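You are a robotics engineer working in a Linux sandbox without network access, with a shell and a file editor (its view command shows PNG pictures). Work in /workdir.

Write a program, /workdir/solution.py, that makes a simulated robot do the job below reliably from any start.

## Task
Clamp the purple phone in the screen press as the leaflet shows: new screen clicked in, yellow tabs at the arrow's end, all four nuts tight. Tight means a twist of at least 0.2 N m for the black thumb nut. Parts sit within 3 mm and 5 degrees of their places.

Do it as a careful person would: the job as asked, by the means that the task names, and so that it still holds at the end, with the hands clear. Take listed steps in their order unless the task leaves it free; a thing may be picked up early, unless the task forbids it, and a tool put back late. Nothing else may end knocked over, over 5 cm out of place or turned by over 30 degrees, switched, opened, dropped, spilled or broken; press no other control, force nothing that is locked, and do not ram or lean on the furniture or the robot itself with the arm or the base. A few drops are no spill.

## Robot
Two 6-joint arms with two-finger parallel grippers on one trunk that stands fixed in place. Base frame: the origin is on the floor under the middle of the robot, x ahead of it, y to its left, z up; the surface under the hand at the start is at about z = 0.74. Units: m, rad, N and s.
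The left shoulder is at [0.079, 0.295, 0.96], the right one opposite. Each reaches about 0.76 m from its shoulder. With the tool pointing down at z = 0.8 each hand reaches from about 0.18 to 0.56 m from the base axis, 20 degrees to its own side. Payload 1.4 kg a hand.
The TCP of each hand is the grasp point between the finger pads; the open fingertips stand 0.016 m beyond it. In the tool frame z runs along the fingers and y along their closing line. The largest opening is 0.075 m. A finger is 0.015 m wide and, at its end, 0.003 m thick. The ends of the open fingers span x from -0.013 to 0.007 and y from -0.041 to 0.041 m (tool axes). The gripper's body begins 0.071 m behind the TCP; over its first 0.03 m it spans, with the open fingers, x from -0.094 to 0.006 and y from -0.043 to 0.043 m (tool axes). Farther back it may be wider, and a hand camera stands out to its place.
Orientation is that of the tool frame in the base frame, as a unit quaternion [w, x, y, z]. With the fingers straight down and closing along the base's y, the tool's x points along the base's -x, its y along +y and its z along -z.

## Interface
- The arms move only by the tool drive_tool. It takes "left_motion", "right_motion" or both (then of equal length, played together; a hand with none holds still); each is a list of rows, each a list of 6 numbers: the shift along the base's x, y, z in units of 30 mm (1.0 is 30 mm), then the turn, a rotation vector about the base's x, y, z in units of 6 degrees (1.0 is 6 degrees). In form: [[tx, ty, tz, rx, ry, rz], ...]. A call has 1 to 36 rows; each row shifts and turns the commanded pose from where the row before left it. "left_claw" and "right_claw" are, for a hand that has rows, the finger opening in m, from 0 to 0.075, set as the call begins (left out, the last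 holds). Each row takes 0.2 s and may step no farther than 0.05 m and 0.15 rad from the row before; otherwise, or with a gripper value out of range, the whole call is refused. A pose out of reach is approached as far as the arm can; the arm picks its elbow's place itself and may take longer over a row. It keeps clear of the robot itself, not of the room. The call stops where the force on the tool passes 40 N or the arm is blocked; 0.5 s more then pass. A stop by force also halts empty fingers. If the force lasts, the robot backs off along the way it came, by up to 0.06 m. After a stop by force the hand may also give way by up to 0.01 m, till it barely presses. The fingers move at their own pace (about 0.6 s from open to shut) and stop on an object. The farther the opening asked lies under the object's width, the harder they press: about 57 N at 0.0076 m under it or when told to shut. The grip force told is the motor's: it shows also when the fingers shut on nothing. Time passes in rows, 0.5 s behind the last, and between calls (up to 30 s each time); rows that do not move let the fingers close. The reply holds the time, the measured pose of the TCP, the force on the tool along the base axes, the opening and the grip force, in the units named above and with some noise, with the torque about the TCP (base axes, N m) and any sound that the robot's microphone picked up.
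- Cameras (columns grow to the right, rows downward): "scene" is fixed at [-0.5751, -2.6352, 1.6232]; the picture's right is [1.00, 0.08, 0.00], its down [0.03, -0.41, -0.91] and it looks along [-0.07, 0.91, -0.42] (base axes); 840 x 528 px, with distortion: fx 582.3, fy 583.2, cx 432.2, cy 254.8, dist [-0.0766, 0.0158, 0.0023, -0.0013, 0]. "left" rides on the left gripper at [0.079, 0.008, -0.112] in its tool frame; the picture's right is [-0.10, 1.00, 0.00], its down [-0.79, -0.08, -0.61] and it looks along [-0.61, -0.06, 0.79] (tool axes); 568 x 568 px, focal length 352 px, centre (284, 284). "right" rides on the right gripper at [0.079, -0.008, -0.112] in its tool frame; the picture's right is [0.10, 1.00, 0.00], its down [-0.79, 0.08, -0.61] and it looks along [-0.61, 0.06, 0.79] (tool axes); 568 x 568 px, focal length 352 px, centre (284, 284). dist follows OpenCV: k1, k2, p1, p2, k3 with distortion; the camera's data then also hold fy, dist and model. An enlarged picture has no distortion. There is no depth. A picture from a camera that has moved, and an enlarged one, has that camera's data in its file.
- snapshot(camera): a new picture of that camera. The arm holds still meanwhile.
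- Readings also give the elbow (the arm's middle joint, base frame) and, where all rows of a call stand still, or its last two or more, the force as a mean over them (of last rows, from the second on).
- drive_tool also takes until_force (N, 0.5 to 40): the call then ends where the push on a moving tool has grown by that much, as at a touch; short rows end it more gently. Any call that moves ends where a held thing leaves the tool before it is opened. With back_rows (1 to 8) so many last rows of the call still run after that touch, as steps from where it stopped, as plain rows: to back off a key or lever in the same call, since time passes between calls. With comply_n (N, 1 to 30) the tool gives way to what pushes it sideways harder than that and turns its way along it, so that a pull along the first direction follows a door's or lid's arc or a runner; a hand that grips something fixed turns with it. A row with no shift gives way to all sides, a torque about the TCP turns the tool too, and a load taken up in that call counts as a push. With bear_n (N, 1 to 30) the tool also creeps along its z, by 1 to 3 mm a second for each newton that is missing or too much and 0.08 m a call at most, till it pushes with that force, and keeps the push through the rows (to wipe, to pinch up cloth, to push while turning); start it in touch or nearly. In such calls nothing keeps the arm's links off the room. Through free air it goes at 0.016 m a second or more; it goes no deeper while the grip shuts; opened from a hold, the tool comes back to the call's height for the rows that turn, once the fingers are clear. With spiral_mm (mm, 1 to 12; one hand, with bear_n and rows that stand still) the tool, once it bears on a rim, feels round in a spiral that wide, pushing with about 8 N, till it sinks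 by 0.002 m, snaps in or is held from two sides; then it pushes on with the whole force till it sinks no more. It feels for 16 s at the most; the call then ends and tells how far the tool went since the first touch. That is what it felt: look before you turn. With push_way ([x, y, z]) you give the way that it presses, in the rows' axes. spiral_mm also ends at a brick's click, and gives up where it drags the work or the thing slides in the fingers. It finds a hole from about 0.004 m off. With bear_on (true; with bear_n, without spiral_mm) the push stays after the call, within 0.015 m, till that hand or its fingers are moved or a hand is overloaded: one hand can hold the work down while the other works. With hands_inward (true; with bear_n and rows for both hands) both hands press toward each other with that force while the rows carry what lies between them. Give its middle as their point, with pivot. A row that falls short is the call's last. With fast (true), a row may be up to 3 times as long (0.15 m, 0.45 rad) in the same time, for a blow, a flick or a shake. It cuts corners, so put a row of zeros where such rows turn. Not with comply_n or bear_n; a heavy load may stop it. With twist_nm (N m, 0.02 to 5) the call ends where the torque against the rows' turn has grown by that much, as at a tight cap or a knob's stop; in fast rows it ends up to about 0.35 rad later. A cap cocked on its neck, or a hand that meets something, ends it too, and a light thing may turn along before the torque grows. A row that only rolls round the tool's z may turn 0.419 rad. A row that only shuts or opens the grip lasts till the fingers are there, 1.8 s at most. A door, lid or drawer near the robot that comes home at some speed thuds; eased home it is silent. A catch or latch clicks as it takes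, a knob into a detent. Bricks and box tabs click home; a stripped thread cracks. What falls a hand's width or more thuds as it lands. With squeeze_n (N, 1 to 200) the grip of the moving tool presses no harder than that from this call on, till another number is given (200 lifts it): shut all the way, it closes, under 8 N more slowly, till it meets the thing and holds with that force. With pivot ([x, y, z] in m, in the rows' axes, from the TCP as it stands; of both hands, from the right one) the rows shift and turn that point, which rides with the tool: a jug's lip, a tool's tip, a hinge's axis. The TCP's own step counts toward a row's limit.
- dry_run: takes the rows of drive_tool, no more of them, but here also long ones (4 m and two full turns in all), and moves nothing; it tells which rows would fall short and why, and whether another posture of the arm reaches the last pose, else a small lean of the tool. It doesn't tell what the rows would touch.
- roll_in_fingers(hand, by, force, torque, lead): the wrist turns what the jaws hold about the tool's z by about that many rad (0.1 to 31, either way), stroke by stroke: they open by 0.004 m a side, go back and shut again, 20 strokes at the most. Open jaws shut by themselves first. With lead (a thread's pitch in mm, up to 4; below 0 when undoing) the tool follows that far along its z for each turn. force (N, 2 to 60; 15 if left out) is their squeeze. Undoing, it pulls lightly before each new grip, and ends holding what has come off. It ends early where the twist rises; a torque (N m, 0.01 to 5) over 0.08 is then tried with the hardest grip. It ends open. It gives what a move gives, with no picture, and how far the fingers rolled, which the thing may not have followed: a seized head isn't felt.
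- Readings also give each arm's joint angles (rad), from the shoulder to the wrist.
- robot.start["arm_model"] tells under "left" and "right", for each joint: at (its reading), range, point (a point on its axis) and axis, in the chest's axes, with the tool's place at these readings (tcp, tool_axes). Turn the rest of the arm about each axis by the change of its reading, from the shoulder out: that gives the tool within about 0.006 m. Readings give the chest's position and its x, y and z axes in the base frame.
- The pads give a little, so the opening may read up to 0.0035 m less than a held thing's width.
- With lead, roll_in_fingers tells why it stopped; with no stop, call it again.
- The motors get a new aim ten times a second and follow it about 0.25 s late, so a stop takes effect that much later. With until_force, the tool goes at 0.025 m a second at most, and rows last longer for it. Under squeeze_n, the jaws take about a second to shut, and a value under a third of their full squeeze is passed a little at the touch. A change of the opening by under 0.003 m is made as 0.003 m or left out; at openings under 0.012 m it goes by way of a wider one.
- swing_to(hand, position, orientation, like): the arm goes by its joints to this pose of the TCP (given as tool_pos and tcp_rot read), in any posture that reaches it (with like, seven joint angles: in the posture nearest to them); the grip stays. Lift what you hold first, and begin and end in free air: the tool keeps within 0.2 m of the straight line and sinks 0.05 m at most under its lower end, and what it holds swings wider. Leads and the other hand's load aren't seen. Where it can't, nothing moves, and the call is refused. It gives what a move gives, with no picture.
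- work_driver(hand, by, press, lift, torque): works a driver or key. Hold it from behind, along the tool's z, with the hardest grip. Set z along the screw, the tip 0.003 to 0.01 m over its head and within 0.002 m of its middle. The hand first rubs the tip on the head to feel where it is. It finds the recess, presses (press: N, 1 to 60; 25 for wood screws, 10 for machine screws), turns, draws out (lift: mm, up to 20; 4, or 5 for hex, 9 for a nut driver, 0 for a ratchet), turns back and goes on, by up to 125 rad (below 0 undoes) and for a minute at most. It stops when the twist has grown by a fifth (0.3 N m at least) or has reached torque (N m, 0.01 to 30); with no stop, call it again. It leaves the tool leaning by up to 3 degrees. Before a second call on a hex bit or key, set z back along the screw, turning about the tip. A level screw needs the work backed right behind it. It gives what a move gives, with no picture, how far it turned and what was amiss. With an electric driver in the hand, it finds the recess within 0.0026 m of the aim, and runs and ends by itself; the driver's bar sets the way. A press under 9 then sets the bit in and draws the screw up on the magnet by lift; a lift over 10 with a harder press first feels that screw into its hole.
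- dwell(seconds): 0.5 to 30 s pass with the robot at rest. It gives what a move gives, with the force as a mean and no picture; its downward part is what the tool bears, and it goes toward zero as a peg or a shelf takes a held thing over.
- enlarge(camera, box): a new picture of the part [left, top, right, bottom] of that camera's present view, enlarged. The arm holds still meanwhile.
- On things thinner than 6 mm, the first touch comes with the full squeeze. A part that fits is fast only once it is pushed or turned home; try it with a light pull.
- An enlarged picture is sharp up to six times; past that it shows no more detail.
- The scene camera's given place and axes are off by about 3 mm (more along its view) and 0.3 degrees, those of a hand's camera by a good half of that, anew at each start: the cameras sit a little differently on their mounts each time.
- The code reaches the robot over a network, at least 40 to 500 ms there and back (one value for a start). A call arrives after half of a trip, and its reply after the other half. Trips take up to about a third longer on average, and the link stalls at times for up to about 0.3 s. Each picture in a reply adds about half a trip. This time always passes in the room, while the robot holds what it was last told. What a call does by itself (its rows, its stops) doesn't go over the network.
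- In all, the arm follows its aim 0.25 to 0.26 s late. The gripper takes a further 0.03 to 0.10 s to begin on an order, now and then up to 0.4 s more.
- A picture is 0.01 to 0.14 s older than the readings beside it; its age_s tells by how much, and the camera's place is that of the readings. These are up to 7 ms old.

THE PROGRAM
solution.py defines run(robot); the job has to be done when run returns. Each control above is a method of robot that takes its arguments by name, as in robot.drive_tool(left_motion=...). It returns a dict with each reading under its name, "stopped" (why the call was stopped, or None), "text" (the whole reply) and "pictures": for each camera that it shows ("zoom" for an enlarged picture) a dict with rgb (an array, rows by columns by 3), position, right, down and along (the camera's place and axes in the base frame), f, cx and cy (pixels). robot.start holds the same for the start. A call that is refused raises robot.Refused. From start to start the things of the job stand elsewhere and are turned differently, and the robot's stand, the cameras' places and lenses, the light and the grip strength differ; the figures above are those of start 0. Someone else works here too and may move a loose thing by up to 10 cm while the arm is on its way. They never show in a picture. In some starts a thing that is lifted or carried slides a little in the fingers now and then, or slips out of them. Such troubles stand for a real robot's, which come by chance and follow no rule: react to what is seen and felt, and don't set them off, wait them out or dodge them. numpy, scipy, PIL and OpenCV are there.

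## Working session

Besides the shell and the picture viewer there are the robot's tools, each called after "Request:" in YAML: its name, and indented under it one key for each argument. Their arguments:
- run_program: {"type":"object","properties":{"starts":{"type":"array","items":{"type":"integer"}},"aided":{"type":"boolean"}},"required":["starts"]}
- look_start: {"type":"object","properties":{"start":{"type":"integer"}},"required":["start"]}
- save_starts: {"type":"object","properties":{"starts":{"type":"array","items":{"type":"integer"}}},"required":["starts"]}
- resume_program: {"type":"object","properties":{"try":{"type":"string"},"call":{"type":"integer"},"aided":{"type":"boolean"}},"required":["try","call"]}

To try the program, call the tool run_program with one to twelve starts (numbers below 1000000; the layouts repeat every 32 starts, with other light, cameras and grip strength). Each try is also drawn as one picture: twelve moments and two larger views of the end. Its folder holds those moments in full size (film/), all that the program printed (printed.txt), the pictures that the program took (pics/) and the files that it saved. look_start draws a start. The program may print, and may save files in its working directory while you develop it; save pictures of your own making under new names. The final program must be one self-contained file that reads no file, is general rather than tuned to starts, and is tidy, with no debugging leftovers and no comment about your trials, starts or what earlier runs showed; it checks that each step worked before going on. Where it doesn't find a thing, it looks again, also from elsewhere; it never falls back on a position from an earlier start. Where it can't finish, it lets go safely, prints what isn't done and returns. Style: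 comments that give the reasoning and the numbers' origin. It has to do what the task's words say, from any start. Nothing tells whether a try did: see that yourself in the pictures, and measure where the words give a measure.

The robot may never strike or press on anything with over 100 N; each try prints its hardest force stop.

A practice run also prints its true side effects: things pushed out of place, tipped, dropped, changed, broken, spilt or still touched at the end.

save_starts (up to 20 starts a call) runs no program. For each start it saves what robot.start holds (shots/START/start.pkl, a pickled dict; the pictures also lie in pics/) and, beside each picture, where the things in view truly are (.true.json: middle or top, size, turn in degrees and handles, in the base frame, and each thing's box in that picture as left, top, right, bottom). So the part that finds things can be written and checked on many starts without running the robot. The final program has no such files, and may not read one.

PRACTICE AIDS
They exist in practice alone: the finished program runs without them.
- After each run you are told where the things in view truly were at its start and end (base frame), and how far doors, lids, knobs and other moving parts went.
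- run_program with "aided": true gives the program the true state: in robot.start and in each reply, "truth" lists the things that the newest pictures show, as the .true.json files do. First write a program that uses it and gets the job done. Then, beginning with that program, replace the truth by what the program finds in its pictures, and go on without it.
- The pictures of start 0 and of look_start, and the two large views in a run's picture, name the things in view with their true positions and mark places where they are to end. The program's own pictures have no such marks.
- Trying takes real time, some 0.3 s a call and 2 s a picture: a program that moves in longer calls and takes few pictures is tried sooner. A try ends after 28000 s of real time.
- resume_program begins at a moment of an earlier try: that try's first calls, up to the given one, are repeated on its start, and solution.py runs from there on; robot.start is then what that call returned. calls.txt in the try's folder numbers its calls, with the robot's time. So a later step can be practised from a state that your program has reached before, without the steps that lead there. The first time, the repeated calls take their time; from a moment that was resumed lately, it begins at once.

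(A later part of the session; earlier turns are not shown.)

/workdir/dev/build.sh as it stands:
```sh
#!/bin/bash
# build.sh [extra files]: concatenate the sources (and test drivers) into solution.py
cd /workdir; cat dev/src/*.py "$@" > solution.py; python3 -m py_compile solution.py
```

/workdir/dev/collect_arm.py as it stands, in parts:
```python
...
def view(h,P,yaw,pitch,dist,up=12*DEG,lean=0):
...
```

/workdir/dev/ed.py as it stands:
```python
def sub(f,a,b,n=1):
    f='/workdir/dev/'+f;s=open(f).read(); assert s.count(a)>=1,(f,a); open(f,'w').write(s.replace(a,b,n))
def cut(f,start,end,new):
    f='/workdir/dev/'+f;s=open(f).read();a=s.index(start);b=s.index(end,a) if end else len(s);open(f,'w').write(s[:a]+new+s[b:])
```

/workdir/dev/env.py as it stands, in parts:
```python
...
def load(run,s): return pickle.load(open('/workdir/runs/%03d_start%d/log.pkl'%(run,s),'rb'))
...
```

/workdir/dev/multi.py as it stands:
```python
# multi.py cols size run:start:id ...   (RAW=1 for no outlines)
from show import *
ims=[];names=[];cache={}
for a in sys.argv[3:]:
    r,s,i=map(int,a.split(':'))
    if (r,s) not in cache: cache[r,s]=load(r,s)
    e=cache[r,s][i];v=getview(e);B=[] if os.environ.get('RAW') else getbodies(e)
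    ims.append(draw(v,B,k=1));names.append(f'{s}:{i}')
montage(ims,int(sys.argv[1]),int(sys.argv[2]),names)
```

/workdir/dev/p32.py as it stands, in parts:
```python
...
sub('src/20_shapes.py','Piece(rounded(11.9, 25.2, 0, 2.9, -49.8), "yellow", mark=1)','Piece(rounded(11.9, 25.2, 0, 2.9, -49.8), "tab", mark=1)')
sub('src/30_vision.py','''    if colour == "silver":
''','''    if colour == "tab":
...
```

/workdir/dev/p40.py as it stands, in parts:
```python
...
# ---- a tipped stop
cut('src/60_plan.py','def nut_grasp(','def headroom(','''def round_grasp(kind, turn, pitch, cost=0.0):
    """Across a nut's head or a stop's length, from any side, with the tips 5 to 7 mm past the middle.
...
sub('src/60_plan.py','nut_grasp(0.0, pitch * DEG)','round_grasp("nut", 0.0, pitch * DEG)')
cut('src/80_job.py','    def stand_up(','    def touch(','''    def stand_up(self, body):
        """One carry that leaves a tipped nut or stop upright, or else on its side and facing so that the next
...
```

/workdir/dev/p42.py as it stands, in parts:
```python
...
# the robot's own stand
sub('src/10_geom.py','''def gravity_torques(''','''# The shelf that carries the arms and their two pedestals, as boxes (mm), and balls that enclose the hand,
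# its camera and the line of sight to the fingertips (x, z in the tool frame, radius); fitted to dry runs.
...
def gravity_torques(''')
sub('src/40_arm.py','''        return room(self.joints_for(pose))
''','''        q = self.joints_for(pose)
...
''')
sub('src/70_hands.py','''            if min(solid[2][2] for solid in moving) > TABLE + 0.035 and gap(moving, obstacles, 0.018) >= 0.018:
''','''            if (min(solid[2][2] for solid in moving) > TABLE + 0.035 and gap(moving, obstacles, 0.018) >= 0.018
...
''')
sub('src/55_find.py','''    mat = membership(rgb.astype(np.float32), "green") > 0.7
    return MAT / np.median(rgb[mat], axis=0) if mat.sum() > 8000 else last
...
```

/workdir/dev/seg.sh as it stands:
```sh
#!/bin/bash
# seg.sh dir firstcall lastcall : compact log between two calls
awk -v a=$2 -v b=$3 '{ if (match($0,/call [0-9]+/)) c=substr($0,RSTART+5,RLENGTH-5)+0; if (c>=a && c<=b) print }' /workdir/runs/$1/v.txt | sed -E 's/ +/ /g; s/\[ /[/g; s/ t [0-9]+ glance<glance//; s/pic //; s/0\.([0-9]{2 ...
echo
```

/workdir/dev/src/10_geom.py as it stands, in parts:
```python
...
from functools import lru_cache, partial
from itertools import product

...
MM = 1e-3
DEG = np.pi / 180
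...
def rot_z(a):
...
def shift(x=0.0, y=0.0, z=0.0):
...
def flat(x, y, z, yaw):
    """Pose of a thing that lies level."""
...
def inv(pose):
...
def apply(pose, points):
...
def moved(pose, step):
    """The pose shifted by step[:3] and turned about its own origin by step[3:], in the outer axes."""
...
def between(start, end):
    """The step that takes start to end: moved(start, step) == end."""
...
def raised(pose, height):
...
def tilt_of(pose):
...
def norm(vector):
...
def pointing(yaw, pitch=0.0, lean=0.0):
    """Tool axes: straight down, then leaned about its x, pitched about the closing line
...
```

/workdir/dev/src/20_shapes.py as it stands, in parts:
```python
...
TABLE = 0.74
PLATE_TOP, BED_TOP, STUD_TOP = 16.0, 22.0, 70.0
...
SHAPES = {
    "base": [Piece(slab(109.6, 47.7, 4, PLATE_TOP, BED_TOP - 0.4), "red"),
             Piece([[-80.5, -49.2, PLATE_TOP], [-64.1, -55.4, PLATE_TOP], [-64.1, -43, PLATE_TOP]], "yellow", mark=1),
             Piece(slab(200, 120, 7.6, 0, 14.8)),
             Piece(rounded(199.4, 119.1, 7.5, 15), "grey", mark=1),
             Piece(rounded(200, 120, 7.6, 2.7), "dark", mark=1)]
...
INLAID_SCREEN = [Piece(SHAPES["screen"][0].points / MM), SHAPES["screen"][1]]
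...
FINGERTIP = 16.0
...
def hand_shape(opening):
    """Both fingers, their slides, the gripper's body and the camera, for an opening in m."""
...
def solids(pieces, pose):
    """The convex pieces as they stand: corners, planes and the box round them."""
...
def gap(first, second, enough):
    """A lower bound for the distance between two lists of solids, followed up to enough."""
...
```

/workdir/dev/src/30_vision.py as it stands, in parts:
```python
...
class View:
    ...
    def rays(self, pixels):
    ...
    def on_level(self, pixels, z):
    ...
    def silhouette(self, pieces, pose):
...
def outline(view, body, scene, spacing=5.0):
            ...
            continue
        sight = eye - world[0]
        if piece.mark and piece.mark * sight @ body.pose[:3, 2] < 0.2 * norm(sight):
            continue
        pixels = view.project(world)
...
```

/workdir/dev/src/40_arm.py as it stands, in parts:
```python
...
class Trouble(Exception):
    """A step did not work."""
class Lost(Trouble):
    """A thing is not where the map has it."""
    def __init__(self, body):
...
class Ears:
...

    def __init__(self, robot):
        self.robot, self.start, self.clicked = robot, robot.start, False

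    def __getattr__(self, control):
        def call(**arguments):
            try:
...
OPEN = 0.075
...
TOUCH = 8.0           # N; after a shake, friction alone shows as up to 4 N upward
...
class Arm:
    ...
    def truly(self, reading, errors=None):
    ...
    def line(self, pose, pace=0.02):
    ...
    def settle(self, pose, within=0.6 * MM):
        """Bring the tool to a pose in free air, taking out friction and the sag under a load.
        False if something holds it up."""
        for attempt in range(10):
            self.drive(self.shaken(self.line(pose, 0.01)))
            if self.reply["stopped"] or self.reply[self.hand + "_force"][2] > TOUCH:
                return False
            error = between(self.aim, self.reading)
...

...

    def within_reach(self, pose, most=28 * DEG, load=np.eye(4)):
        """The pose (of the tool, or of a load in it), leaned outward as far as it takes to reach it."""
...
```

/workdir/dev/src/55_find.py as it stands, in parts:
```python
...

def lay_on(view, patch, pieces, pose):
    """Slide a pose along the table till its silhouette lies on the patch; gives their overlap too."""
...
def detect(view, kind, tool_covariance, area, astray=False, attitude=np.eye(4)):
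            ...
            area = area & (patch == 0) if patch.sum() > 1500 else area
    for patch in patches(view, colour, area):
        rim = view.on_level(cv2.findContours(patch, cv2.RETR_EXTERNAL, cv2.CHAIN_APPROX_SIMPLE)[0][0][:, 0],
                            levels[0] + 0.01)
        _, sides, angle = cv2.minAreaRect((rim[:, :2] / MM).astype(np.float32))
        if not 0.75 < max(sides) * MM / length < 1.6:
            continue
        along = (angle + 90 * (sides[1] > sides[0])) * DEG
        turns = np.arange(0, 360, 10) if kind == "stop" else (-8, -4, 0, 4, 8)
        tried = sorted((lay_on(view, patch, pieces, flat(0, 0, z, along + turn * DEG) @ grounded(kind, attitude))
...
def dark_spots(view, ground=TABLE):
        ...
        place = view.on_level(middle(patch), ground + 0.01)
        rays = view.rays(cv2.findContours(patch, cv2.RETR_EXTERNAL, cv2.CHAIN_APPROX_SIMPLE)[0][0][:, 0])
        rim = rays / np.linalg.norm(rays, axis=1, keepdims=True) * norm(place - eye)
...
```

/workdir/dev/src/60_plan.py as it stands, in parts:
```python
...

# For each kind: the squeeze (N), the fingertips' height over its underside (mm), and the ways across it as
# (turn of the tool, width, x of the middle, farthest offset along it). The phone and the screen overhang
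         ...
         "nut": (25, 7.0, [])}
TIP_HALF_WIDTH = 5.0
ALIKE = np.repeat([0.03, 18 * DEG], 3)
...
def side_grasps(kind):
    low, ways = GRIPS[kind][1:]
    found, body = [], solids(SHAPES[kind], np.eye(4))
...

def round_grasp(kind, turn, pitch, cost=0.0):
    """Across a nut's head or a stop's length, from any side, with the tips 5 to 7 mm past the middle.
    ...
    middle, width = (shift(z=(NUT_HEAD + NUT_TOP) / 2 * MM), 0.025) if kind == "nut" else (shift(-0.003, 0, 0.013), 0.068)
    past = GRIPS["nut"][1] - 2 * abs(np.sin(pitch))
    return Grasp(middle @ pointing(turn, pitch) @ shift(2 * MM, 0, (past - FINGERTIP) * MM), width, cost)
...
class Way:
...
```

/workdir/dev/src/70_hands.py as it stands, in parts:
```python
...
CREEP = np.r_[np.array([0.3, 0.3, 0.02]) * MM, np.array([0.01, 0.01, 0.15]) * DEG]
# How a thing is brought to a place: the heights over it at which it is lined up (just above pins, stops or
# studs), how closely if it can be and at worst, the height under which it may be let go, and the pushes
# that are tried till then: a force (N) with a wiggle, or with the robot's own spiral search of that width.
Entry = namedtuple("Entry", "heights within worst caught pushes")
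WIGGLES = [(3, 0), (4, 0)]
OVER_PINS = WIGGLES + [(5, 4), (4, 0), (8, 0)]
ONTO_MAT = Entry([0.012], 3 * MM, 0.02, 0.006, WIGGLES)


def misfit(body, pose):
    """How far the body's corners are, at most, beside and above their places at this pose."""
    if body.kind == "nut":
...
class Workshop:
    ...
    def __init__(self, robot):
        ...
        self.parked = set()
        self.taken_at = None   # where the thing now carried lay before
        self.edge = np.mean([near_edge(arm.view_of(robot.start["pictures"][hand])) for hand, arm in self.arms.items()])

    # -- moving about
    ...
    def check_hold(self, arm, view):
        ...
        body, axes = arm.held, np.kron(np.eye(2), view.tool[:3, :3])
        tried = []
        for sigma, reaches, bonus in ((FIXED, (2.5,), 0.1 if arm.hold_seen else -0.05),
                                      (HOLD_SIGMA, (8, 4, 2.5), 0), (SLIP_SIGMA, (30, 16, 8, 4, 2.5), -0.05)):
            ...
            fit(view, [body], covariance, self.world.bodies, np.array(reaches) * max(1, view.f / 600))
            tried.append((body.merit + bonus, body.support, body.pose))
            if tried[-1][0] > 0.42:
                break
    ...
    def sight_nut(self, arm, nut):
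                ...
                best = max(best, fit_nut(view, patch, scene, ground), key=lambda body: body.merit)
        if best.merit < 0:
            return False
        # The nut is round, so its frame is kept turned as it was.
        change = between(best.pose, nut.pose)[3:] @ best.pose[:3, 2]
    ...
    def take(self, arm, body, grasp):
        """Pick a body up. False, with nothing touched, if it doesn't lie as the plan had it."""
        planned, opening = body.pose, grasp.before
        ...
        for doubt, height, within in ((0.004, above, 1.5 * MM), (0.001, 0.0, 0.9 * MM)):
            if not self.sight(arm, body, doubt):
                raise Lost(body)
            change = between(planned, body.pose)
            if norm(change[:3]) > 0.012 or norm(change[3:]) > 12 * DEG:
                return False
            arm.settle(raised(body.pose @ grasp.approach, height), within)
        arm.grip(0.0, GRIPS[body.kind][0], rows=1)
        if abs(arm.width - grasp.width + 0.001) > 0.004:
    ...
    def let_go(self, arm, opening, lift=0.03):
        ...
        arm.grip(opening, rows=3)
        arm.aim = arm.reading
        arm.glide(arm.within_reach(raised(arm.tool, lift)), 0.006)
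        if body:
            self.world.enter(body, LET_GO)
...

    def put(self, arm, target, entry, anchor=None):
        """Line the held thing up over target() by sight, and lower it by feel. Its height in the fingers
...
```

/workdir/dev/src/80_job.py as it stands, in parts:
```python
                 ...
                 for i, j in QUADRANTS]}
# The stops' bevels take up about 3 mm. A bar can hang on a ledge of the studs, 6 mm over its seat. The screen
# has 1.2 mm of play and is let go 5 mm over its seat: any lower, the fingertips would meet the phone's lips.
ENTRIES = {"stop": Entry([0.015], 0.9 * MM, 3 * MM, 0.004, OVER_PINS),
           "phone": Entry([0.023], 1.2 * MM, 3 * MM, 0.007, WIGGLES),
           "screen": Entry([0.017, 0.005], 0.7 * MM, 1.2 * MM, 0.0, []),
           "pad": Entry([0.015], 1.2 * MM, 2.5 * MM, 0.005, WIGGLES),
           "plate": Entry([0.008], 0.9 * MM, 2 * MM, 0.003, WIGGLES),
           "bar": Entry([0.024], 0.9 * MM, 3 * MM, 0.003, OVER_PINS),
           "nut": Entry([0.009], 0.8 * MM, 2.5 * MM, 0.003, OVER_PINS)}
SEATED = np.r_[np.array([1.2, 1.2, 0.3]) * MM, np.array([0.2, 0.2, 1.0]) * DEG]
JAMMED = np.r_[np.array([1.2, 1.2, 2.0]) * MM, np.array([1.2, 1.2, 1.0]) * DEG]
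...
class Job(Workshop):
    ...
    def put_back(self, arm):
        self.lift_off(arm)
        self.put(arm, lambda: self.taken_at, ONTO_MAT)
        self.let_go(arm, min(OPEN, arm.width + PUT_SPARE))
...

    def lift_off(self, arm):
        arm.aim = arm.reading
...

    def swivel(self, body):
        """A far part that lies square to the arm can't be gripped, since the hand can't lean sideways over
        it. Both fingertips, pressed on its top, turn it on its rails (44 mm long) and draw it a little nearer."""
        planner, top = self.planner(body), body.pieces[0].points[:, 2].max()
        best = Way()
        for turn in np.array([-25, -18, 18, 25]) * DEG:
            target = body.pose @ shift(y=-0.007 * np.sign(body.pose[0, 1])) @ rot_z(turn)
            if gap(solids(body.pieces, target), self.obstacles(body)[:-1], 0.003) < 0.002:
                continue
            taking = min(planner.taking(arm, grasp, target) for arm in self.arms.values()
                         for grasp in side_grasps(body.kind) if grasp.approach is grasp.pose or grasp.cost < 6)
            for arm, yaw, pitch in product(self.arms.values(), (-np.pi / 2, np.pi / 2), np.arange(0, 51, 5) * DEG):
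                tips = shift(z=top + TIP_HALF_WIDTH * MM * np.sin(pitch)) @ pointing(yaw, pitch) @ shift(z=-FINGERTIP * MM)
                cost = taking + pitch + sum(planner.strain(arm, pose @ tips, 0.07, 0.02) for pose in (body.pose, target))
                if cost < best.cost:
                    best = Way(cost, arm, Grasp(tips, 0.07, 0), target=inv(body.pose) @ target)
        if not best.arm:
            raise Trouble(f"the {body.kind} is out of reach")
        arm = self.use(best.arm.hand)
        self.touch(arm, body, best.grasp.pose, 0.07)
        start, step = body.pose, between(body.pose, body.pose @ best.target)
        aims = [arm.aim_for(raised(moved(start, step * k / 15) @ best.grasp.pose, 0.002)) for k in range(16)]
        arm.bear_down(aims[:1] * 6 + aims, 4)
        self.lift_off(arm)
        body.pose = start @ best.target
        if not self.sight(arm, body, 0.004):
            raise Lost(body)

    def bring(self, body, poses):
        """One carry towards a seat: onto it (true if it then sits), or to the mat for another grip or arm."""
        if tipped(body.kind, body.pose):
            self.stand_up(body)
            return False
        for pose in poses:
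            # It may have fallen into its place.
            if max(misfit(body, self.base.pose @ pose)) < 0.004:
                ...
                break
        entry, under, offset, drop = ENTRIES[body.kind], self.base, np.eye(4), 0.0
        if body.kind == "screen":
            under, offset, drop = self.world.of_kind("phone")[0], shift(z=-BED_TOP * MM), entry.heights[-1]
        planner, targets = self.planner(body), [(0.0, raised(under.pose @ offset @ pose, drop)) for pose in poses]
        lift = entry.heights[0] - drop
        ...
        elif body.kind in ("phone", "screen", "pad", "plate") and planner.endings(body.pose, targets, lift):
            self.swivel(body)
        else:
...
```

```bash
cd /workdir/dev; cat > p43.py <<'E'
from ed import *
# --- deeper grips
cut('src/60_plan.py','# For each kind: the squeeze','TIP_HALF_WIDTH','''# For each kind: the squeeze (N), the fingertips' heights over its underside (mm), and the ways across it as
# (turn of the tool, width, x of the middle, farthest offset along it). Thin parts overhang their 7 mm rails,
# so the tips may reach under them, where a slide in the fingers does no harm; on the mat they can't.
# Foam squashes, so the pad is held lightly.
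GRIPS = {"stop": (30, [11.0], [(90, 21.4, -4.8, 10), (0, 68.0, -4.8, 0)]),
         "phone": (35, [-3.0, -0.5], [(0, 58.0, 0, 40)]),
         "screen": (15, [-4.0, -0.7], [(0, 54.1, 0, 40)]),
         "pad": (6, [-2.5, 0.5], [(0, 56.0, 0, 40)]),
         "plate": (50, [1.5], [(0, 57.0, 0, 40)]),
         "bar": (35, [1.5], [(0, 19.8, 0, 30)]),
         "nut": (25, [], [])}
''')
cut('src/60_plan.py','    low, ways = GRIPS','def round_grasp','''    lows, ways = GRIPS[kind][1:]
    found, body = [], solids(SHAPES[kind], np.eye(4))
    for low, way, pitch, lean, skew in product(lows, ways, range(-20, 51, 10), (0, -4, 4), (0, -10, 10, -20, 20)):
        turn, width, centre, farthest = way
        height = low + TIP_HALF_WIDTH * abs(np.sin(pitch * DEG)) + width / 4 * abs(np.sin(lean * DEG))
        tool = pointing(0, pitch * DEG, lean * DEG) @ shift(z=-FINGERTIP * MM)
        askew = rot_z(skew * DEG) @ tool
        if skew and (kind == "stop" or gap(solids(hand_shape(OPEN), raised(askew, height * MM)), body, 0.01) < 0.002):
            continue
        cost = abs(pitch) / 15 + abs(lean) + abs(skew) / 5 + 1.5 * (width > 65) + 0.8 * (low != lows[0])
        for flip, offset in product((0, 180), (0, -5, 5, -10, 10, -20, 20, -30, 30, -40, 40)):
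            if abs(offset) <= farthest:
                place = shift(centre * MM) @ rot_z((turn + flip) * DEG) @ shift(offset * MM, 0, height * MM)
                found.append(Grasp(place @ tool, width * MM, cost + abs(offset) / 20, place @ askew if skew else None))
    return sorted(found, key=lambda grasp: grasp.cost)


''')
sub('src/60_plan.py','past = GRIPS["nut"][1] - 2','past = 7 - 2')
# --- settle gives up where the arm falls short
sub('src/40_arm.py','''        False if something holds it up."""
        for attempt in range(10):
            self.drive(self.shaken(self.line(pose, 0.01)))
            if self.reply["stopped"] or self.reply[self.hand + "_force"][2] > TOUCH:
''','''        False if something holds it up or it keeps falling short."""
        shortfalls = 0
        for attempt in range(10):
            shortfalls += not self.drive(self.shaken(self.line(pose, 0.01)))
            if self.reply["stopped"] or self.reply[self.hand + "_force"][2] > TOUCH or shortfalls == 3:
''')
sub('src/40_arm.py','''    def within_reach(self''','''    def lift_off(self, height=0.04):
        """Straight up out of touch. A push leaves the aim deeper than the tool, which may take a second go."""
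        goal = self.within_reach(raised(self.tool, height))
        for _ in range(2):
            self.aim = self.reading
            self.glide(goal, 0.006)
            if norm(between(self.tool, goal) / np.repeat([0.012, 4 * DEG], 3)) < 1:
                break

    def within_reach(self''')
# --- take and put
cut('src/70_hands.py','# How a thing is brought','def misfit','''# How a thing is brought to a place: the heights over it at which it is lined up (just above pins, stops or
# studs), how closely if it can be and at worst, the height under which it is home, the height under which it
# is at least guided, and the pushes that are tried: a force (N) with a wiggle, or with the robot's own
# spiral search of that width.
Entry = namedtuple("Entry", "heights within worst home guided pushes")
WIGGLES = [(3, 0), (4, 0)]
OVER_PINS = WIGGLES + [(5, 4), (4, 0), (6, 0)]
ONTO_MAT = Entry([0.012], 3 * MM, 0.02, 0.006, 0.009, WIGGLES)


''')
sub('src/70_hands.py','''        self.taken_at = None   # where the thing now carried lay before
''','''        self.taken_at = None   # where the thing now carried lay before
        self.failed = []       # tool poses at which a carry went wrong
''')
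sub('src/80_job.py','''    def __init__(self, robot):
        super().__init__(robot)
        self.failed = []   # tool poses at which a carry went wrong

''','')
sub('src/70_hands.py','''            if not self.sight(arm, body, doubt):
                raise Lost(body)
            change = between(planned, body.pose)
            if norm(change[:3]) > 0.012 or norm(change[3:]) > 12 * DEG:
                return False
            arm.settle(raised(body.pose @ grasp.approach, height), within)
''','''            # From just above it, a strongly pitched hand sees a flat top too slantwise to measure it.
            if not self.sight(arm, body, doubt) and (height or body.samples >= 12):
                raise Lost(body)
            change = between(planned, body.pose)
            if norm(change[:3]) > 0.012 or norm(change[3:]) > 12 * DEG:
                return False
            goal = raised(body.pose @ grasp.approach, height)
            arm.settle(goal, within)
            if norm(between(goal, arm.tool)[:3]) > 0.007:
                self.failed.append(goal)
                arm.lift_off()
                return False
''')
sub('src/70_hands.py','''        if best.merit < 0:
            return False
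''','''        nut.samples = best.samples
        if best.merit < 0:
            return False
''')
sub('src/70_hands.py','''Pick a body up. False, with nothing touched, if it doesn't lie as the plan had it.''','''Pick a body up. False, with nothing moved, if it doesn't lie as planned or the hand can't get there.''')
sub('src/70_hands.py','''        arm.aim = arm.reading
        arm.glide(arm.within_reach(raised(arm.tool, lift)), 0.006)
        if body:''','''        arm.lift_off(lift)
        if body:''')
cut('src/70_hands.py','    def put(self',None,'''    def line_up(self, arm, target, entry, anchor):
        """Go down through the heights over target(). A thing that is let fall into its place stays higher by
        as much as the fingertips reach under it."""
        def goal():
            under = -apply(inv(arm.in_hand), hand_shape(OPEN)[0].points)[:, 2].min()
            return raised(target(), height + (0.0 if entry.pushes else max(0.0, under)))

        body = arm.held
        body.pieces = SHAPES[body.kind]
        self.hover(arm, raised(target(), entry.heights[0]), anchor)
        for height in entry.heights:
            if not self.align(arm, goal, entry, anchor):
                return False
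            if body.kind == "screen":
                body.pieces = INLAID_SCREEN
        return True

    def push_home(self, arm, target, entry, anchor, doubt):
        """Lower the held thing by feel till it shows at its place, or is at least guided there."""
        body = arm.held
        for force, spiral in entry.pushes:
            # The spiral's 8 N bend the wrist of a pitched hand by many degrees.
            if spiral and tilt_of(arm.tool) > 155 * DEG:
                arm.bear_down([arm.aim] * 3, force, spiral_mm=spiral)
            else:
                arm.bear_down(arm.shaken([arm.aim] * 9, 2.5 if spiral else 1.5), force)
            self.glance(arm, anchor)
            if misfit(body, target())[1] < entry.home + doubt:
                return True
        if misfit(body, target())[1] < entry.guided + doubt:
            return True
        arm.lift_off()
        return False

    def put(self, arm, target, entry, anchor=None):
        """Bring the held thing to target(). Its height in the fingers is known to 2 mm or so only,
        which later tries allow for."""
        return any(self.line_up(arm, target, entry, anchor)
                   and (not entry.pushes or self.push_home(arm, target, entry, anchor, doubt))
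                   for doubt in (0.0, 1 * MM, 2 * MM))
''')
cut('src/80_job.py',"# The stops' bevels",'SEATED =','''# The stops' bevels take up about 3 mm. A bar can hang on a ledge of the studs, 6 mm over its seat. The screen
# has 1.2 mm of play and is let fall with the fingertips 1.8 mm over the phone's lips.
ENTRIES = {"stop": Entry([0.015], 0.9 * MM, 3 * MM, 0.004, 0.006, OVER_PINS),
           "phone": Entry([0.023], 1.2 * MM, 3 * MM, 0.007, 0.010, WIGGLES),
           "screen": Entry([0.017, 0.0043], 0.7 * MM, 1.2 * MM, 0.0, 0.0, []),
           "pad": Entry([0.015], 1.2 * MM, 2.5 * MM, 0.005, 0.007, WIGGLES),
           "plate": Entry([0.008], 0.9 * MM, 2 * MM, 0.003, 0.0045, WIGGLES),
           "bar": Entry([0.024], 0.9 * MM, 3 * MM, 0.003, 0.012, OVER_PINS),
           "nut": Entry([0.009], 0.8 * MM, 2.5 * MM, 0.003, 0.0038, OVER_PINS)}
''')
sub('src/80_job.py','''        self.lift_off(arm)
        self.put(arm, lambda''','''        arm.lift_off()
        self.put(arm, lambda''')
sub('src/80_job.py','''        self.lift_off(arm)
        return self.robot.clicked''','''        arm.lift_off()
        return self.robot.clicked''')
sub('src/80_job.py','''        entry, under, offset, drop = ENTRIES[body.kind], self.base, np.eye(4), 0.0
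        if body.kind == "screen":
            under, offset, drop = self.world.of_kind("phone")[0], shift(z=-BED_TOP * MM), entry.heights[-1]
''','''        entry, under, offset, drop = ENTRIES[body.kind], self.base, np.eye(4), 0.0
        if body.kind == "screen":
            under, offset, drop = self.world.of_kind("phone")[0], shift(z=-BED_TOP * MM), entry.heights[-1] + 0.004
''')
sub('src/80_job.py','            self.swivel(body)','            self.swivel(body)')
cut('src/80_job.py','    def lift_off(self','    def bring(self','''    def swivel(self, body):
        """A far part that lies square to the arm can't be gripped, since the hand can't lean sideways over it.
        The shut fingers hook behind one end and draw it round by 22 degrees. It turns about the other of its
        rails (35 mm from its middle), which brings its corner to 4 mm from the next part."""
        planner, best = self.planner(body), Way()
        _, half, top = body.pieces[0].points.max(0)
        far = np.sign(body.pose[0, 1])
        for end in (1, -1):
            turn = shift(-end * 0.035) @ rot_z(-end * far * 22 * DEG) @ shift(end * 0.035)
            taking = min(planner.taking(arm, grasp, body.pose @ turn) for arm in self.arms.values()
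                         for grasp in side_grasps(body.kind) if grasp.cost < 9)
            edge = np.array([end * 0.05, far * half, 0.0])
            pull = shift(*(apply(turn, edge) - edge - [0, far * 0.006, 0]))
            for arm, yaw, pitch in product(self.arms.values(), range(-30, 31, 10), np.arange(0, 46, 5) * DEG):
                behind = 0.005 + top * np.tan(pitch + 4 * DEG) + TIP_HALF_WIDTH * MM / np.cos(pitch)
                tips = (shift(*(edge + [0, far * behind, TIP_HALF_WIDTH * MM * np.sin(pitch)]))
                        @ pointing((90 * far + yaw) * DEG, pitch) @ shift(z=-FINGERTIP * MM))
                cost = (taking + pitch + abs(yaw) / 60 + planner.strain(arm, body.pose @ tips, 0.0, 0.02)
                        + planner.strain(arm, body.pose @ pull @ tips, 0.0, 0.02))
                if cost < best.cost:
                    best = Way(cost, arm, Grasp(tips, 0.0, 0), target=(turn, pull))
        if not best.arm:
            raise Trouble(f"the {body.kind} is out of reach")
        arm, (turn, pull) = self.use(best.arm.hand), best.target
        self.touch(arm, body, best.grasp.pose, 0.0)
        arm.drive(arm.shaken(arm.line(body.pose @ pull @ best.grasp.pose, 0.002), 0.5))
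        body.pose = body.pose @ turn
        self.world.blur(body, CREEP * 10)
        arm.glide(moved(arm.truly(arm.aim), np.r_[body.pose[:3, 1] * far * 0.008, 0, 0, 0]), 0.004)
        arm.lift_off()
        self.travel(arm, self.viewpoint(arm, body.pose[:3, 3], 0.2), OPEN)
        if not self.sight(arm, body, 0.004):
            raise Lost(body)

''')
E
python3 p43.py; ./build.sh; cd /workdir; RAW=1; grep -n "held" runs/040_start13/v.txt | sed -n '40,70p' | cut -c1-170; grep -n "== \|plan plate" runs/040_start13/v.txt
```

```text
330:   tool [0. 0. 0. 0. 0. 0.]  held 0.88 [-1.5 -0.4 -0.8  0.4 -1.  -0.3]
333:   tool [ 0.4  0.1  0.9 -0.  -0.1  0. ] phone:0.87 bar:0.96 stop:0.69 stop:0.78 plate:1.00 held 0.96 [-0.2  0.3  0.1  0.1  0.1 -0.5]
335:   tool [-0.3  1.3 -1.4  0.1  0.1  0.1] phone:0.94 pad:1.00 base:0.58 bar:0.85 stop:0.91 stop:0.88 plate:1.00 held 0.89 [ 0. -0.  0. -0.  0. -0.]
338:   tool [ 0.1  0.4  0.5  0.  -0.1  0. ] phone:0.97 base:0.63 bar:0.98 stop:0.85 stop:0.87 plate:0.97 held 0.90 [ 0.  0.  0.  0. -0.  0.]
342:   tool [ 0.1  0.2  0.1  0.  -0.   0. ] phone:0.99 pad:1.00 base:0.72 bar:0.98 stop:0.81 stop:0.88 plate:0.97 held 0.90 [ 0.  0.  0.  0. -0.  0.]
346:   tool [ 0.1 -0.7  1.2  0.1 -0.2 -0.1] phone:0.98 base:0.77 bar:0.91 stop:0.86 stop:0.77 held 0.73 [-0.4 -0.  -0.6  0.1 -1.7  0. ]
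350:   tool [ 0.3  0.4  0.5  0.  -0.   0.1] phone:1.00 base:0.78 bar:0.98 stop:0.85 stop:0.77 plate:0.66 held 0.67 [-0. -0. -0. -0.  0. -0.]
354:   tool [0. 0. 0. 0. 0. 0.]  held 0.67 [2.5 0.1 0.4 0.1 3.4 0.1]
358:   tool [0. 0. 0. 0. 0. 0.]  held 0.61 [ 0.1  0.1 -0.2 -0.   0.7 -0.1]
362:   tool [0. 0. 0. 0. 0. 0.]  held 0.83 [-1.4  0.   0.1 -0.   1.1 -0. ]
365:   tool [ 0.9 -0.2  1.5  0.1 -0.3 -0.1] phone:0.97 base:0.64 bar:0.71 stop:0.90 stop:0.91 plate:0.91 held 0.95 [ 0.3 -0.   0.5  0.1  3.5 -0.1]
369:   tool [-1.5  0.8 -1.9  0.2  0.3 -0. ] phone:0.98 pad:0.98 base:0.68 bar:0.76 stop:0.86 stop:0.93 plate:0.60 held 0.09 [0. 0. 0. 0. 0. 0.]
373:   tool [ 0.3  0.6  0.4  0.  -0.   0.1] bar:0.99 stop:1.00 plate:1.00 held 0.14 [0. 0. 0. 0. 0. 0.]
375:   tool [0. 0. 0. 0. 0. 0.]  held 0.15 [0. 0. 0. 0. 0. 0.]
377:   tool [0. 0. 0. 0. 0. 0.]  held 0.16 [0. 0. 0. 0. 0. 0.]
380:   tool [0. 0. 0. 0. 0. 0.]  held 0.22 [0. 0. 0. 0. 0. 0.]
383:   tool [0. 0. 0. 0. 0. 0.]  held 0.24 [0. 0. 0. 0. 0. 0.]
386:   tool [0. 0. 0. 0. 0. 0.]  held 0.36 [0. 0. 0. 0. 0. 0.]
389:   tool [0. 0. 0. 0. 0. 0.]  held 0.33 [0. 0. 0. 0. 0. 0.]
393:   tool [0. 0. 0. 0. 0. 0.]  held 0.69 [  2.3  -0.1 -23.5  -0.2 -16.6   0.2]
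397:   tool [0. 0. 0. 0. 0. 0.]  held 0.71 [ 1.  -0.1 -0.7 -0.3  0.4 -0.1]
429:   tool [0. 0. 0. 0. 0. 0.]  held 0.97 [-0.5 -0.4 -0.3  0.3 -0.1  0.4]
432:   tool [-0.   0.8  0.4 -0.  -0.   0.1] phone:0.61 base:0.88 bar:0.60 stop:0.89 stop:0.93 plate:1.00 held 0.85 [ 0.  0.  0. -0. -0. -0.]
435:   tool [-0.1  0.4  0.1 -0.   0.   0. ] phone:0.77 pad:1.00 base:0.86 bar:0.61 stop:0.80 stop:0.94 plate:1.00 held 0.81 [ 0. -0.  0. -0. -0. -0.]
439:   tool [-0.2  0.1 -0.1  0.   0.  -0. ] phone:0.74 pad:1.00 base:0.86 bar:0.67 stop:0.91 stop:0.91 plate:1.00 held 0.81 [ 0. -0.  0. -0. -0. -0.]
443:   tool [ 0.5  0.   0.6 -0.  -0.1  0. ] phone:0.94 pad:1.00 base:0.65 bar:0.83 stop:0.79 stop:0.93 plate:0.88 held 0.96 [-0.2  0.1  0.  -0.1 -1.  -0.1]
489:   tool [-0.1  0.3 -0.2  0.1  0.  -0. ] phone:0.55 pad:0.87 base:0.64 bar:0.93 stop:0.92 held 0.97 [ 0.3  0.   0.7 -0.1  2.   0.1]
492:   tool [ 0.3  1.2  1.   0.  -0.1  0.1] phone:1.00 pad:1.00 base:0.87 bar:0.81 stop:0.58 stop:0.75 plate:0.99 bar:0.72 held 1.00 [ 0. -0.  0. -0.  0.  0.]
495:   tool [-0.  -0.6 -0.3 -0.1  0.  -0.1] phone:0.96 pad:1.00 base:0.68 bar:0.66 stop:0.74 stop:0.73 plate:0.96 bar:0.68 held 1.00 [ 0. -0.  0. -0.  0.  0.]
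499:   tool [ 0.1 -0.   0.  -0.  -0.  -0. ] phone:0.96 pad:1.00 base:0.63 bar:0.93 stop:0.84 stop:0.68 plate:0.99 bar:0.77 held 1.00 [ 0. -0.  0. -0.  0.  0.]
504:   tool [ 0.2 -0.   0.6 -0.  -0.1  0. ] phone:0.97 pad:1.00 base:0.60 bar:0.95 stop:0.84 stop:0.69 plate:0.98 bar:0.84 held 1.00 [ 0. -0.  0. -0.  0.  0.]
23:== saved survey at call 37
80:== saved stop at call 88
109:== saved phone at call 113
142:== saved screen at call 139
150:== saved click at call 149
184:== saved pad at call 178
187:plan plate right 4.4 yaw -0 pitch 50 lean 0 tip [-20.    0.    5.3] to [547.  168.6 778.8]
188:plan plate X
203:plan plate right 4.4 yaw -0 pitch 50 lean 0 tip [-20.    0.    5.3] to [547.2 169.1 778.8]
204:plan plate right 2.4 yaw -0 pitch 30 lean 0 tip [0. 0. 4.] to [355. 175. 740.]
231:plan plate left 0.0 yaw -0 pitch -0 lean 0 tip [0.  0.  1.5] to [547.2 170.  778.8]
258:== saved plate at call 245
451:== saved bar at call 442
763:== saved nut at call 617
1528:== saved tighten at call 1633
1529:== DONE 1633 2404
```

```bash
cd /workdir/dev; for s in 5 19; do a=$(grep "saved pad" ../runs/040_start$s/v.txt | awk '{print $NF}'); b=$(grep "saved plate" ../runs/040_start$s/v.txt | awk '{print $NF}'); echo == $s; ./seg.sh 040_start$s $a $b 230; done
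```

```text
== 5
 [60 call 191]; tool [0.1 0.3 0.3 0. -0. 0. ] pad:.96 base:.76 stop:.98 stop:.73; misfit pad [0.5 1.6] [0.2 0.3 0.6 -0.4 0.8 -0.1]; sits pad True .96; == saved pad at call 191; misfit plate [409.6 -26.4] [53.6 -303.7 -26.7 -0.1 -0
[61 call 196]; tool [0.6 -0.1 1.6 0. -0.2 0. ] bar:.99 bar:.99 plate:1.00; settle right [-1.2 -0.6 -2. -0.2 0.2 -0.1] F [4.8 0.7 0.2]
[62 call 202]; tool [0.4 -0. -0.1 0.1 -0. -0.1] bar:.93 bar:.95 plate:.96; settle right [-0.1 0.8 0.1 -0.2 -0.2 0.2] F [-5.3 -2.1 -0.1]; grip right 0.0 -> 0.0566 46.7 F [-0.7 0.3 1.8]
[63 call 208]; tool [0.2 0.2 -0.3 0. -0. 0. ] bar:.93 bar:.95 held .84 [2.1 2.5 -16.1 0.1 0.6 0.2]; take plate True
[64 call 211]; tool [1.2 -2.8 -2.5 -0.3 0.2 -0.3] phone:.57 base:.98 bar:.95 stop:.99 held .89 [-2.4 -2.2 16.4 0.1 -0.6 -0.1]; settle right [-0.2 -0.1 0.7 0.2 0.1 0. ] F [1.5 2.1 -2.1]
[65 call 215]; tool [-0.7 -0.6 -1.7 -0.2 0.2 0. ] phone:.91 base:.96 bar:.92 stop:1.00 held .92 [0. -0. 0. 0. 0. -0.]; misfit plate [1.2 -0.7] [-1. -0.6 -1. 0. 0.3 0. ]; bear 3 {} z 758.8 F [-5.5 -4.9 3.3] t 462
[66 call 217]; tool [-0.1 -0.1 0.2 -0. -0. -0. ] base:.98 bar:.89 stop:.99 held .89 [-0. -0. -0. 0. -0. -0.]; misfit plate [1.2 0.9] [-0.1 -1.1 0.5 -0.4 -0.2 -0. ]; put True; grip right 0.064 -> 0.0636 0.1 F [-3.7 -3.8 2.5]; misfi
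[67 call 223]; tool [-0.9 0.6 -1.9 0.3 0.2 -0. ] pad:.96 base:.98 bar:1.00 bar:1.00 stop:.96 plate:1.00; settle left [-0.2 -0.6 -1.3 0.1 0.1 -0. ] F [-3.5 2.6 1. ]
[68 call 225]; tool [0.3 1. -0.6 0.1 -0. 0.1] base:.98 bar:.98 stop:.97 plate:.99; settle left [-0.5 -1.1 0.5 -0.1 0.2 0.1] F [2.8 -2.2 4.2]; grip left 0.0 -> 0.0566 46.7 F [1.8 -2.2 4.2]
[69 call 232]; tool [-0.2 1.7 -2.1 0.2 0.2 0.1] base:.95 bar:.95 bar:.98 stop:.97 held .99 [-0.8 -0.1 -1.4 0. -0.1 0.2]; take plate True
[70 call 236]; tool [-0.4 -0.2 -0.7 -0. 0.1 -0. ] pad:.84 base:.79 stop:.60 held .94 [0. 0. 0. -0. -0. 0.]; settle left [-0. 0.3 -2. 0.1 0.1 -0.1] F [-1.9 0. -2.2]
[71 call 241]; tool [-0.2 0.5 -0. 0. 0.1 0. ] base:.78 stop:.96 held .92 [0. 0. -0. 0. -0. 0.]; misfit plate [1.1 -1.8] [-0.3 0.9 -2. 0.1 0.1 -0.1]; settle left [-0. -0.2 0.5 0.1 -0. -0.1] F [-4.8 0.8 -1.6]
[72 call 244]; tool [0. 0.2 -0.1 0. 0. 0. ] pad:1.00 base:.89 stop:1.00 stop:.67 held .92 [0. 0. -0. -0. -0. 0.]; misfit plate [0.3 0.5] [0.2 0. 0.4 0.1 0. -0.1]; bear 3 {} z 794.2 F [0.4 0.2 4. ] t 527
[73 call 246]; tool [-0.2 0.3 0.5 0. 0. 0. ] base:.77 stop:.98 stop:.69 held .91 [0. 0. -0. -0. -0. 0.]; misfit plate [1.2 -0.6] [-1. 0.5 -0.7 -0.1 0. 0.1]; put True; grip left 0.064 -> 0.0636 0.1 F [0.4 -0.1 1.8]
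[74 call 249]; tool [-0.5 -0. -0.3 0. 0.1 0. ] base:.84 stop:.96 stop:.82 plate:1.00; misfit plate [1.7 1.1] [-1.6 0.5 0.7 -0.3 0.3 0.1]; sits plate True 1.0; == saved plate at call 249; misfit bar [426.6 -36.3] [-55.2 -308.7 -36.

== 19
 [54 call 181]; tool [0.5 0.3 -1.4 0.2 -0. -0.1] base:.72 pad:.99 stop:.89 stop:.62; misfit pad [1.7 0.1] [-0.2 1.3 -0.2 -0.1 0.2 0.4]; sits pad True .99; == saved pad at call 181; misfit plate [425.9 -26.2] [49.3 -291.2 -26.5 -0.
[55 call 184]; caught up plate [0.6 2. 0. 0. -0. -0.3]; tool [1.2 2.3 -1.8 0.2 0.1 0.3] bar:1.00 bar:1.00 plate:.81; settle left [-1.4 0.2 -1.7 0.2 0.1 -0.1] F [6.7 -2.5 -0.9]
[56 call 188]; tool [1.1 1.2 -0.2 0.2 -0.3 0.1] bar:.86 bar:.76 plate:.84; settle left [0.5 -0.8 -0. 0. -0.3 -0.1] F [-1.8 0.5 1.3]; grip left 0.0 -> 0.0561 54.6 F [-0.1 0.2 0.6]
[57 call 194]; tool [-0. 0.5 -2.2 0.2 0. 0. ] bar:.88 bar:1.00 held .84 [-7.6 -0.1 9.5 -0.3 -0.7 0.3]; take plate True
[58 call 197]; tool [0.3 -1.3 -1. -0.1 -0. -0.1] base:.68 pad:.88 held .94 [0.3 0.1 -0.1 -0. -0.1 -0.3]; settle left [-0.3 -0.3 0.1 -0.1 0.2 0.2] F [4.2 -2.4 -1.2]
[59 call 201]; tool [0.9 -0.6 -0.1 -0.2 -0.3 0.1] base:.61 stop:.82 held .93 [0. -0. -0. 0. -0. -0.]; misfit plate [1.2 0.2] [0.3 -0.9 -0.1 -0.3 -0.1 0.3]; settle left [-0.2 0.3 -0.4 -0. -0. 0. ] F [1.7 -1.5 -0.7]
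[60 call 206]; tool [0.8 -0.6 0. -0.2 -0.3 0.1] base:.61 stop:.84 held .93 [0. -0. 0. 0. -0. -0.]; misfit plate [0.9 0. ] [0.7 -0.4 -0.3 -0.2 -0.3 0.1]; bear 3 {} z 792.8 F [6.3 -3.7 4. ] t 449
[61 call 208]; tool [0.2 -0.8 0.9 -0. -0.1 -0.1] stop:.80 held .95 [0.4 -0.1 -0.6 -0. 0.3 -0. ]; misfit plate [1.1 0. ] [0.6 0.2 -0.6 0.5 -0.2 -0.4]; put True; grip left 0.064 -> 0.064 0.1 F [0.9 -0.2 0.3]
[62 call 211]; tool [0.7 -0.4 -0.7 -0.1 -0.1 0. ] base:.66 stop:.95 plate:.87; misfit plate [1.4 -0.3] [0.4 1. -0.5 0. 0.3 -0.3]; sits plate True .87; == saved plate at call 211; misfit bar [400.1 -36.6] [-28.7 -327.3 -36.8 0.1 -0
```

```bash
cd /workdir/dev; python3 multi.py 3 480 40:5:62 40:5:63 40:19:56 40:19:57 40:19:59 40:13:55
```

```text
(no output)
```

View /workdir/dev/v.png

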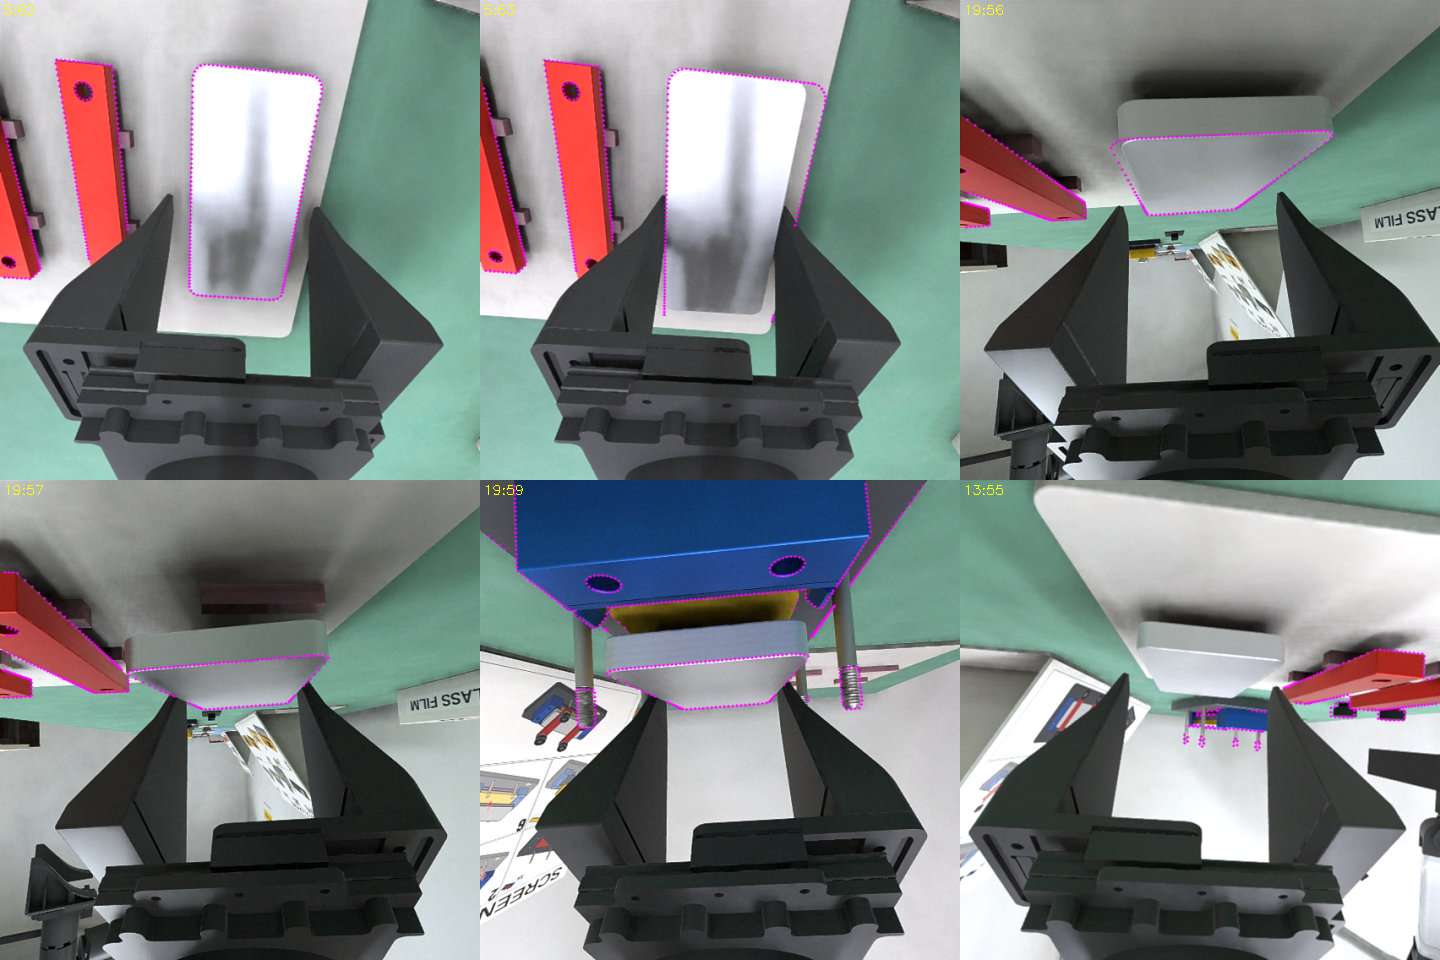

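```bash
cd /workdir/dev; cat > p44.py <<'E'
from ed import *
sub('src/30_vision.py','''        sight = eye - world[0]
        if piece.mark and piece.mark * sight @ body.pose[:3, 2] < 0.2 * norm(sight):
''','''        # Seen slantwise a mark is only a few pixels wide; the plate's large top lasts longer.
        sight = eye - world.mean(0)
        if piece.mark and piece.mark * sight @ body.pose[:3, 2] < (0.08 if body.kind == "plate" else 0.2) * norm(sight):
''')
sub('src/70_hands.py','''        tried = []
        for sigma, reaches, bonus in''','''        tried, pads = [], solids(hand_shape(round(arm.width / 2, 3))[:1], view.tool)
        for sigma, reaches, bonus in''')
sub('src/70_hands.py','''            tried.append((body.merit + bonus, body.support, body.pose))
''','''            between_pads = gap(pads, solids(body.pieces, body.pose), 0.002) < 0.001
            tried.append((body.merit + bonus - (not between_pads), body.support, body.pose))
''')
E
python3 p44.py; RAW=1 python3 multi.py 3 520 40:2:48 40:2:49 40:2:50
```

```text
(no output)
```

View /workdir/dev/v.png

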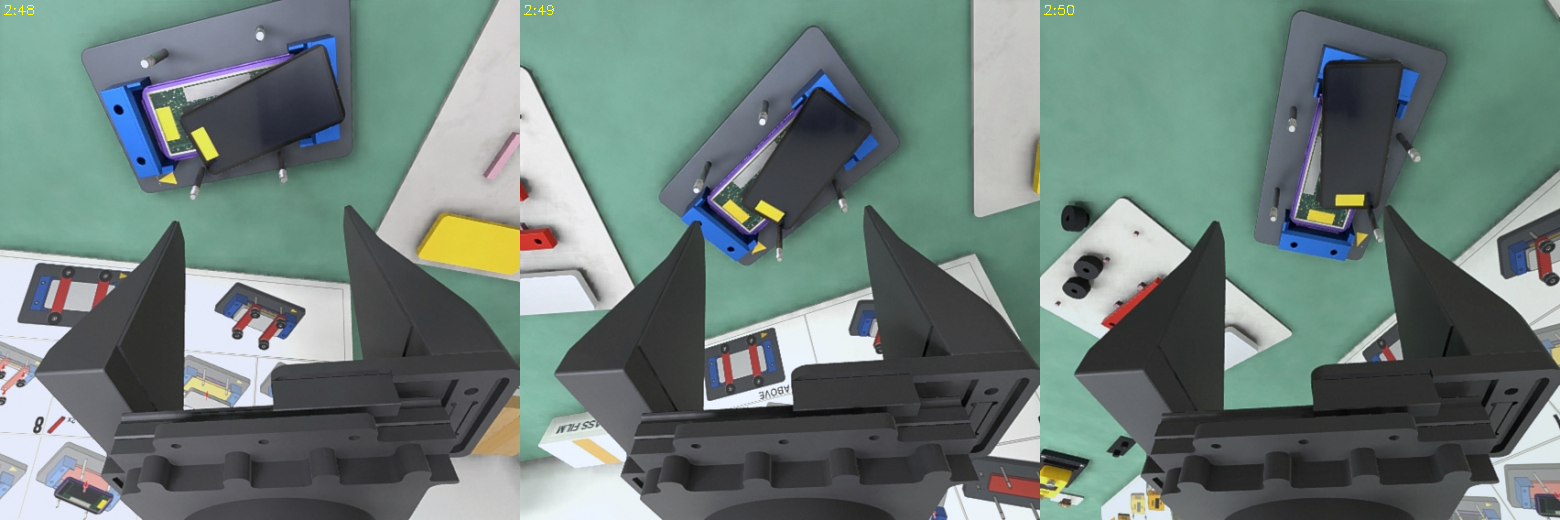

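```bash
cd /workdir/dev; cat > p45.py <<'E'
from ed import *
sub('src/55_find.py','''def lay_on(view''','''def contour_of(patch):
    return cv2.findContours(patch, cv2.RETR_EXTERNAL, cv2.CHAIN_APPROX_SIMPLE)[0][0][:, 0]


def extent(view, patch, z):
    """Length (m) and direction of a patch that is taken to lie at this height."""
    _, sides, angle = cv2.minAreaRect((view.on_level(contour_of(patch), z)[:, :2] / MM).astype(np.float32))
    return max(sides) * MM, (angle + 90 * (sides[1] > sides[0])) * DEG


def patches_by_tab(view, area, z=TABLE + 0.03):
    """On the press the screen's black runs into shadows, but its tab (25 mm long) tells where it would lie."""
    tab = SHAPES["screen"][1].points.mean(0)
    for patch in patches(view, "yellow", area):
        length, along = extent(view, patch, z)
        for turn in (np.pi / 2, -np.pi / 2) if 0.019 < length < 0.032 else ():
            pose = flat(*view.on_level(middle(patch), z), along + turn) @ shift(*-tab)
            shape = view.silhouette(SHAPES["screen"], pose)
            if np.percentile(view.rgb[shape > 0].mean(-1), 70) < 90:
                yield shape


def lay_on(view''')
sub('src/55_find.py','''    for patch in patches(view, colour, area):
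        rim = view.on_level(cv2.findContours(patch, cv2.RETR_EXTERNAL, cv2.CHAIN_APPROX_SIMPLE)[0][0][:, 0],
                            levels[0] + 0.01)
        _, sides, angle = cv2.minAreaRect((rim[:, :2] / MM).astype(np.float32))
        if not 0.75 < max(sides) * MM / length < 1.6:
            continue
        along = (angle + 90 * (sides[1] > sides[0])) * DEG
''','''    for patch in chain(patches(view, colour, area), patches_by_tab(view, area) if kind == "screen" and astray else ()):
        size, along = extent(view, patch, levels[0] + 0.01)
        if not 0.75 < size / length < 1.6:
            continue
''')
sub('src/55_find.py','view.rays(cv2.findContours(patch, cv2.RETR_EXTERNAL, cv2.CHAIN_APPROX_SIMPLE)[0][0][:, 0])','view.rays(contour_of(patch))')
sub('src/10_geom.py','from itertools import product','from itertools import chain, product')
E
python3 p45.py; python3 t33.py 40 2 screen 0 48 49 50
```

```text
[[473.0, 204.0, 832.0]]
True 3 s 30
[(0.8, 'L', [471.0, 221.0, 777.0], 7), (0.8, 'L', [471.0, 221.0, 777.0], 7), (0.8, 'L', [471.0, 221.0, 777.0], 7), (0.67, 'S', [476.0, 223.0, 762.0], 0), (0.66, 'S', [476.0, 223.0, 762.0], 0), (0.66, 'S', [476.0, 223.0, 762.0], 0)]
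```

```bash
cd /workdir/dev; python3 - <<'E'
from show import *
from t6 import truth
L=load(40,2)
print([(k,(p[:3,3]/MM).round()) for k,p in L[48]['bodies'] if k in('base','pad','plate')])
print([(k,c) for k,c,y,t in truth(2) if k in('base','pad','plate')])
E
```

```text
[('pad', array([546., 487., 752.])), ('base', array([475., 195., 740.])), ('plate', array([ 529., -121.,  752.]))]
[('base', array([0.49, 0.19, 0.78])), ('pad', array([0.57, 0.47, 0.76])), ('plate', array([ 0.54, -0.13,  0.76]))]
```

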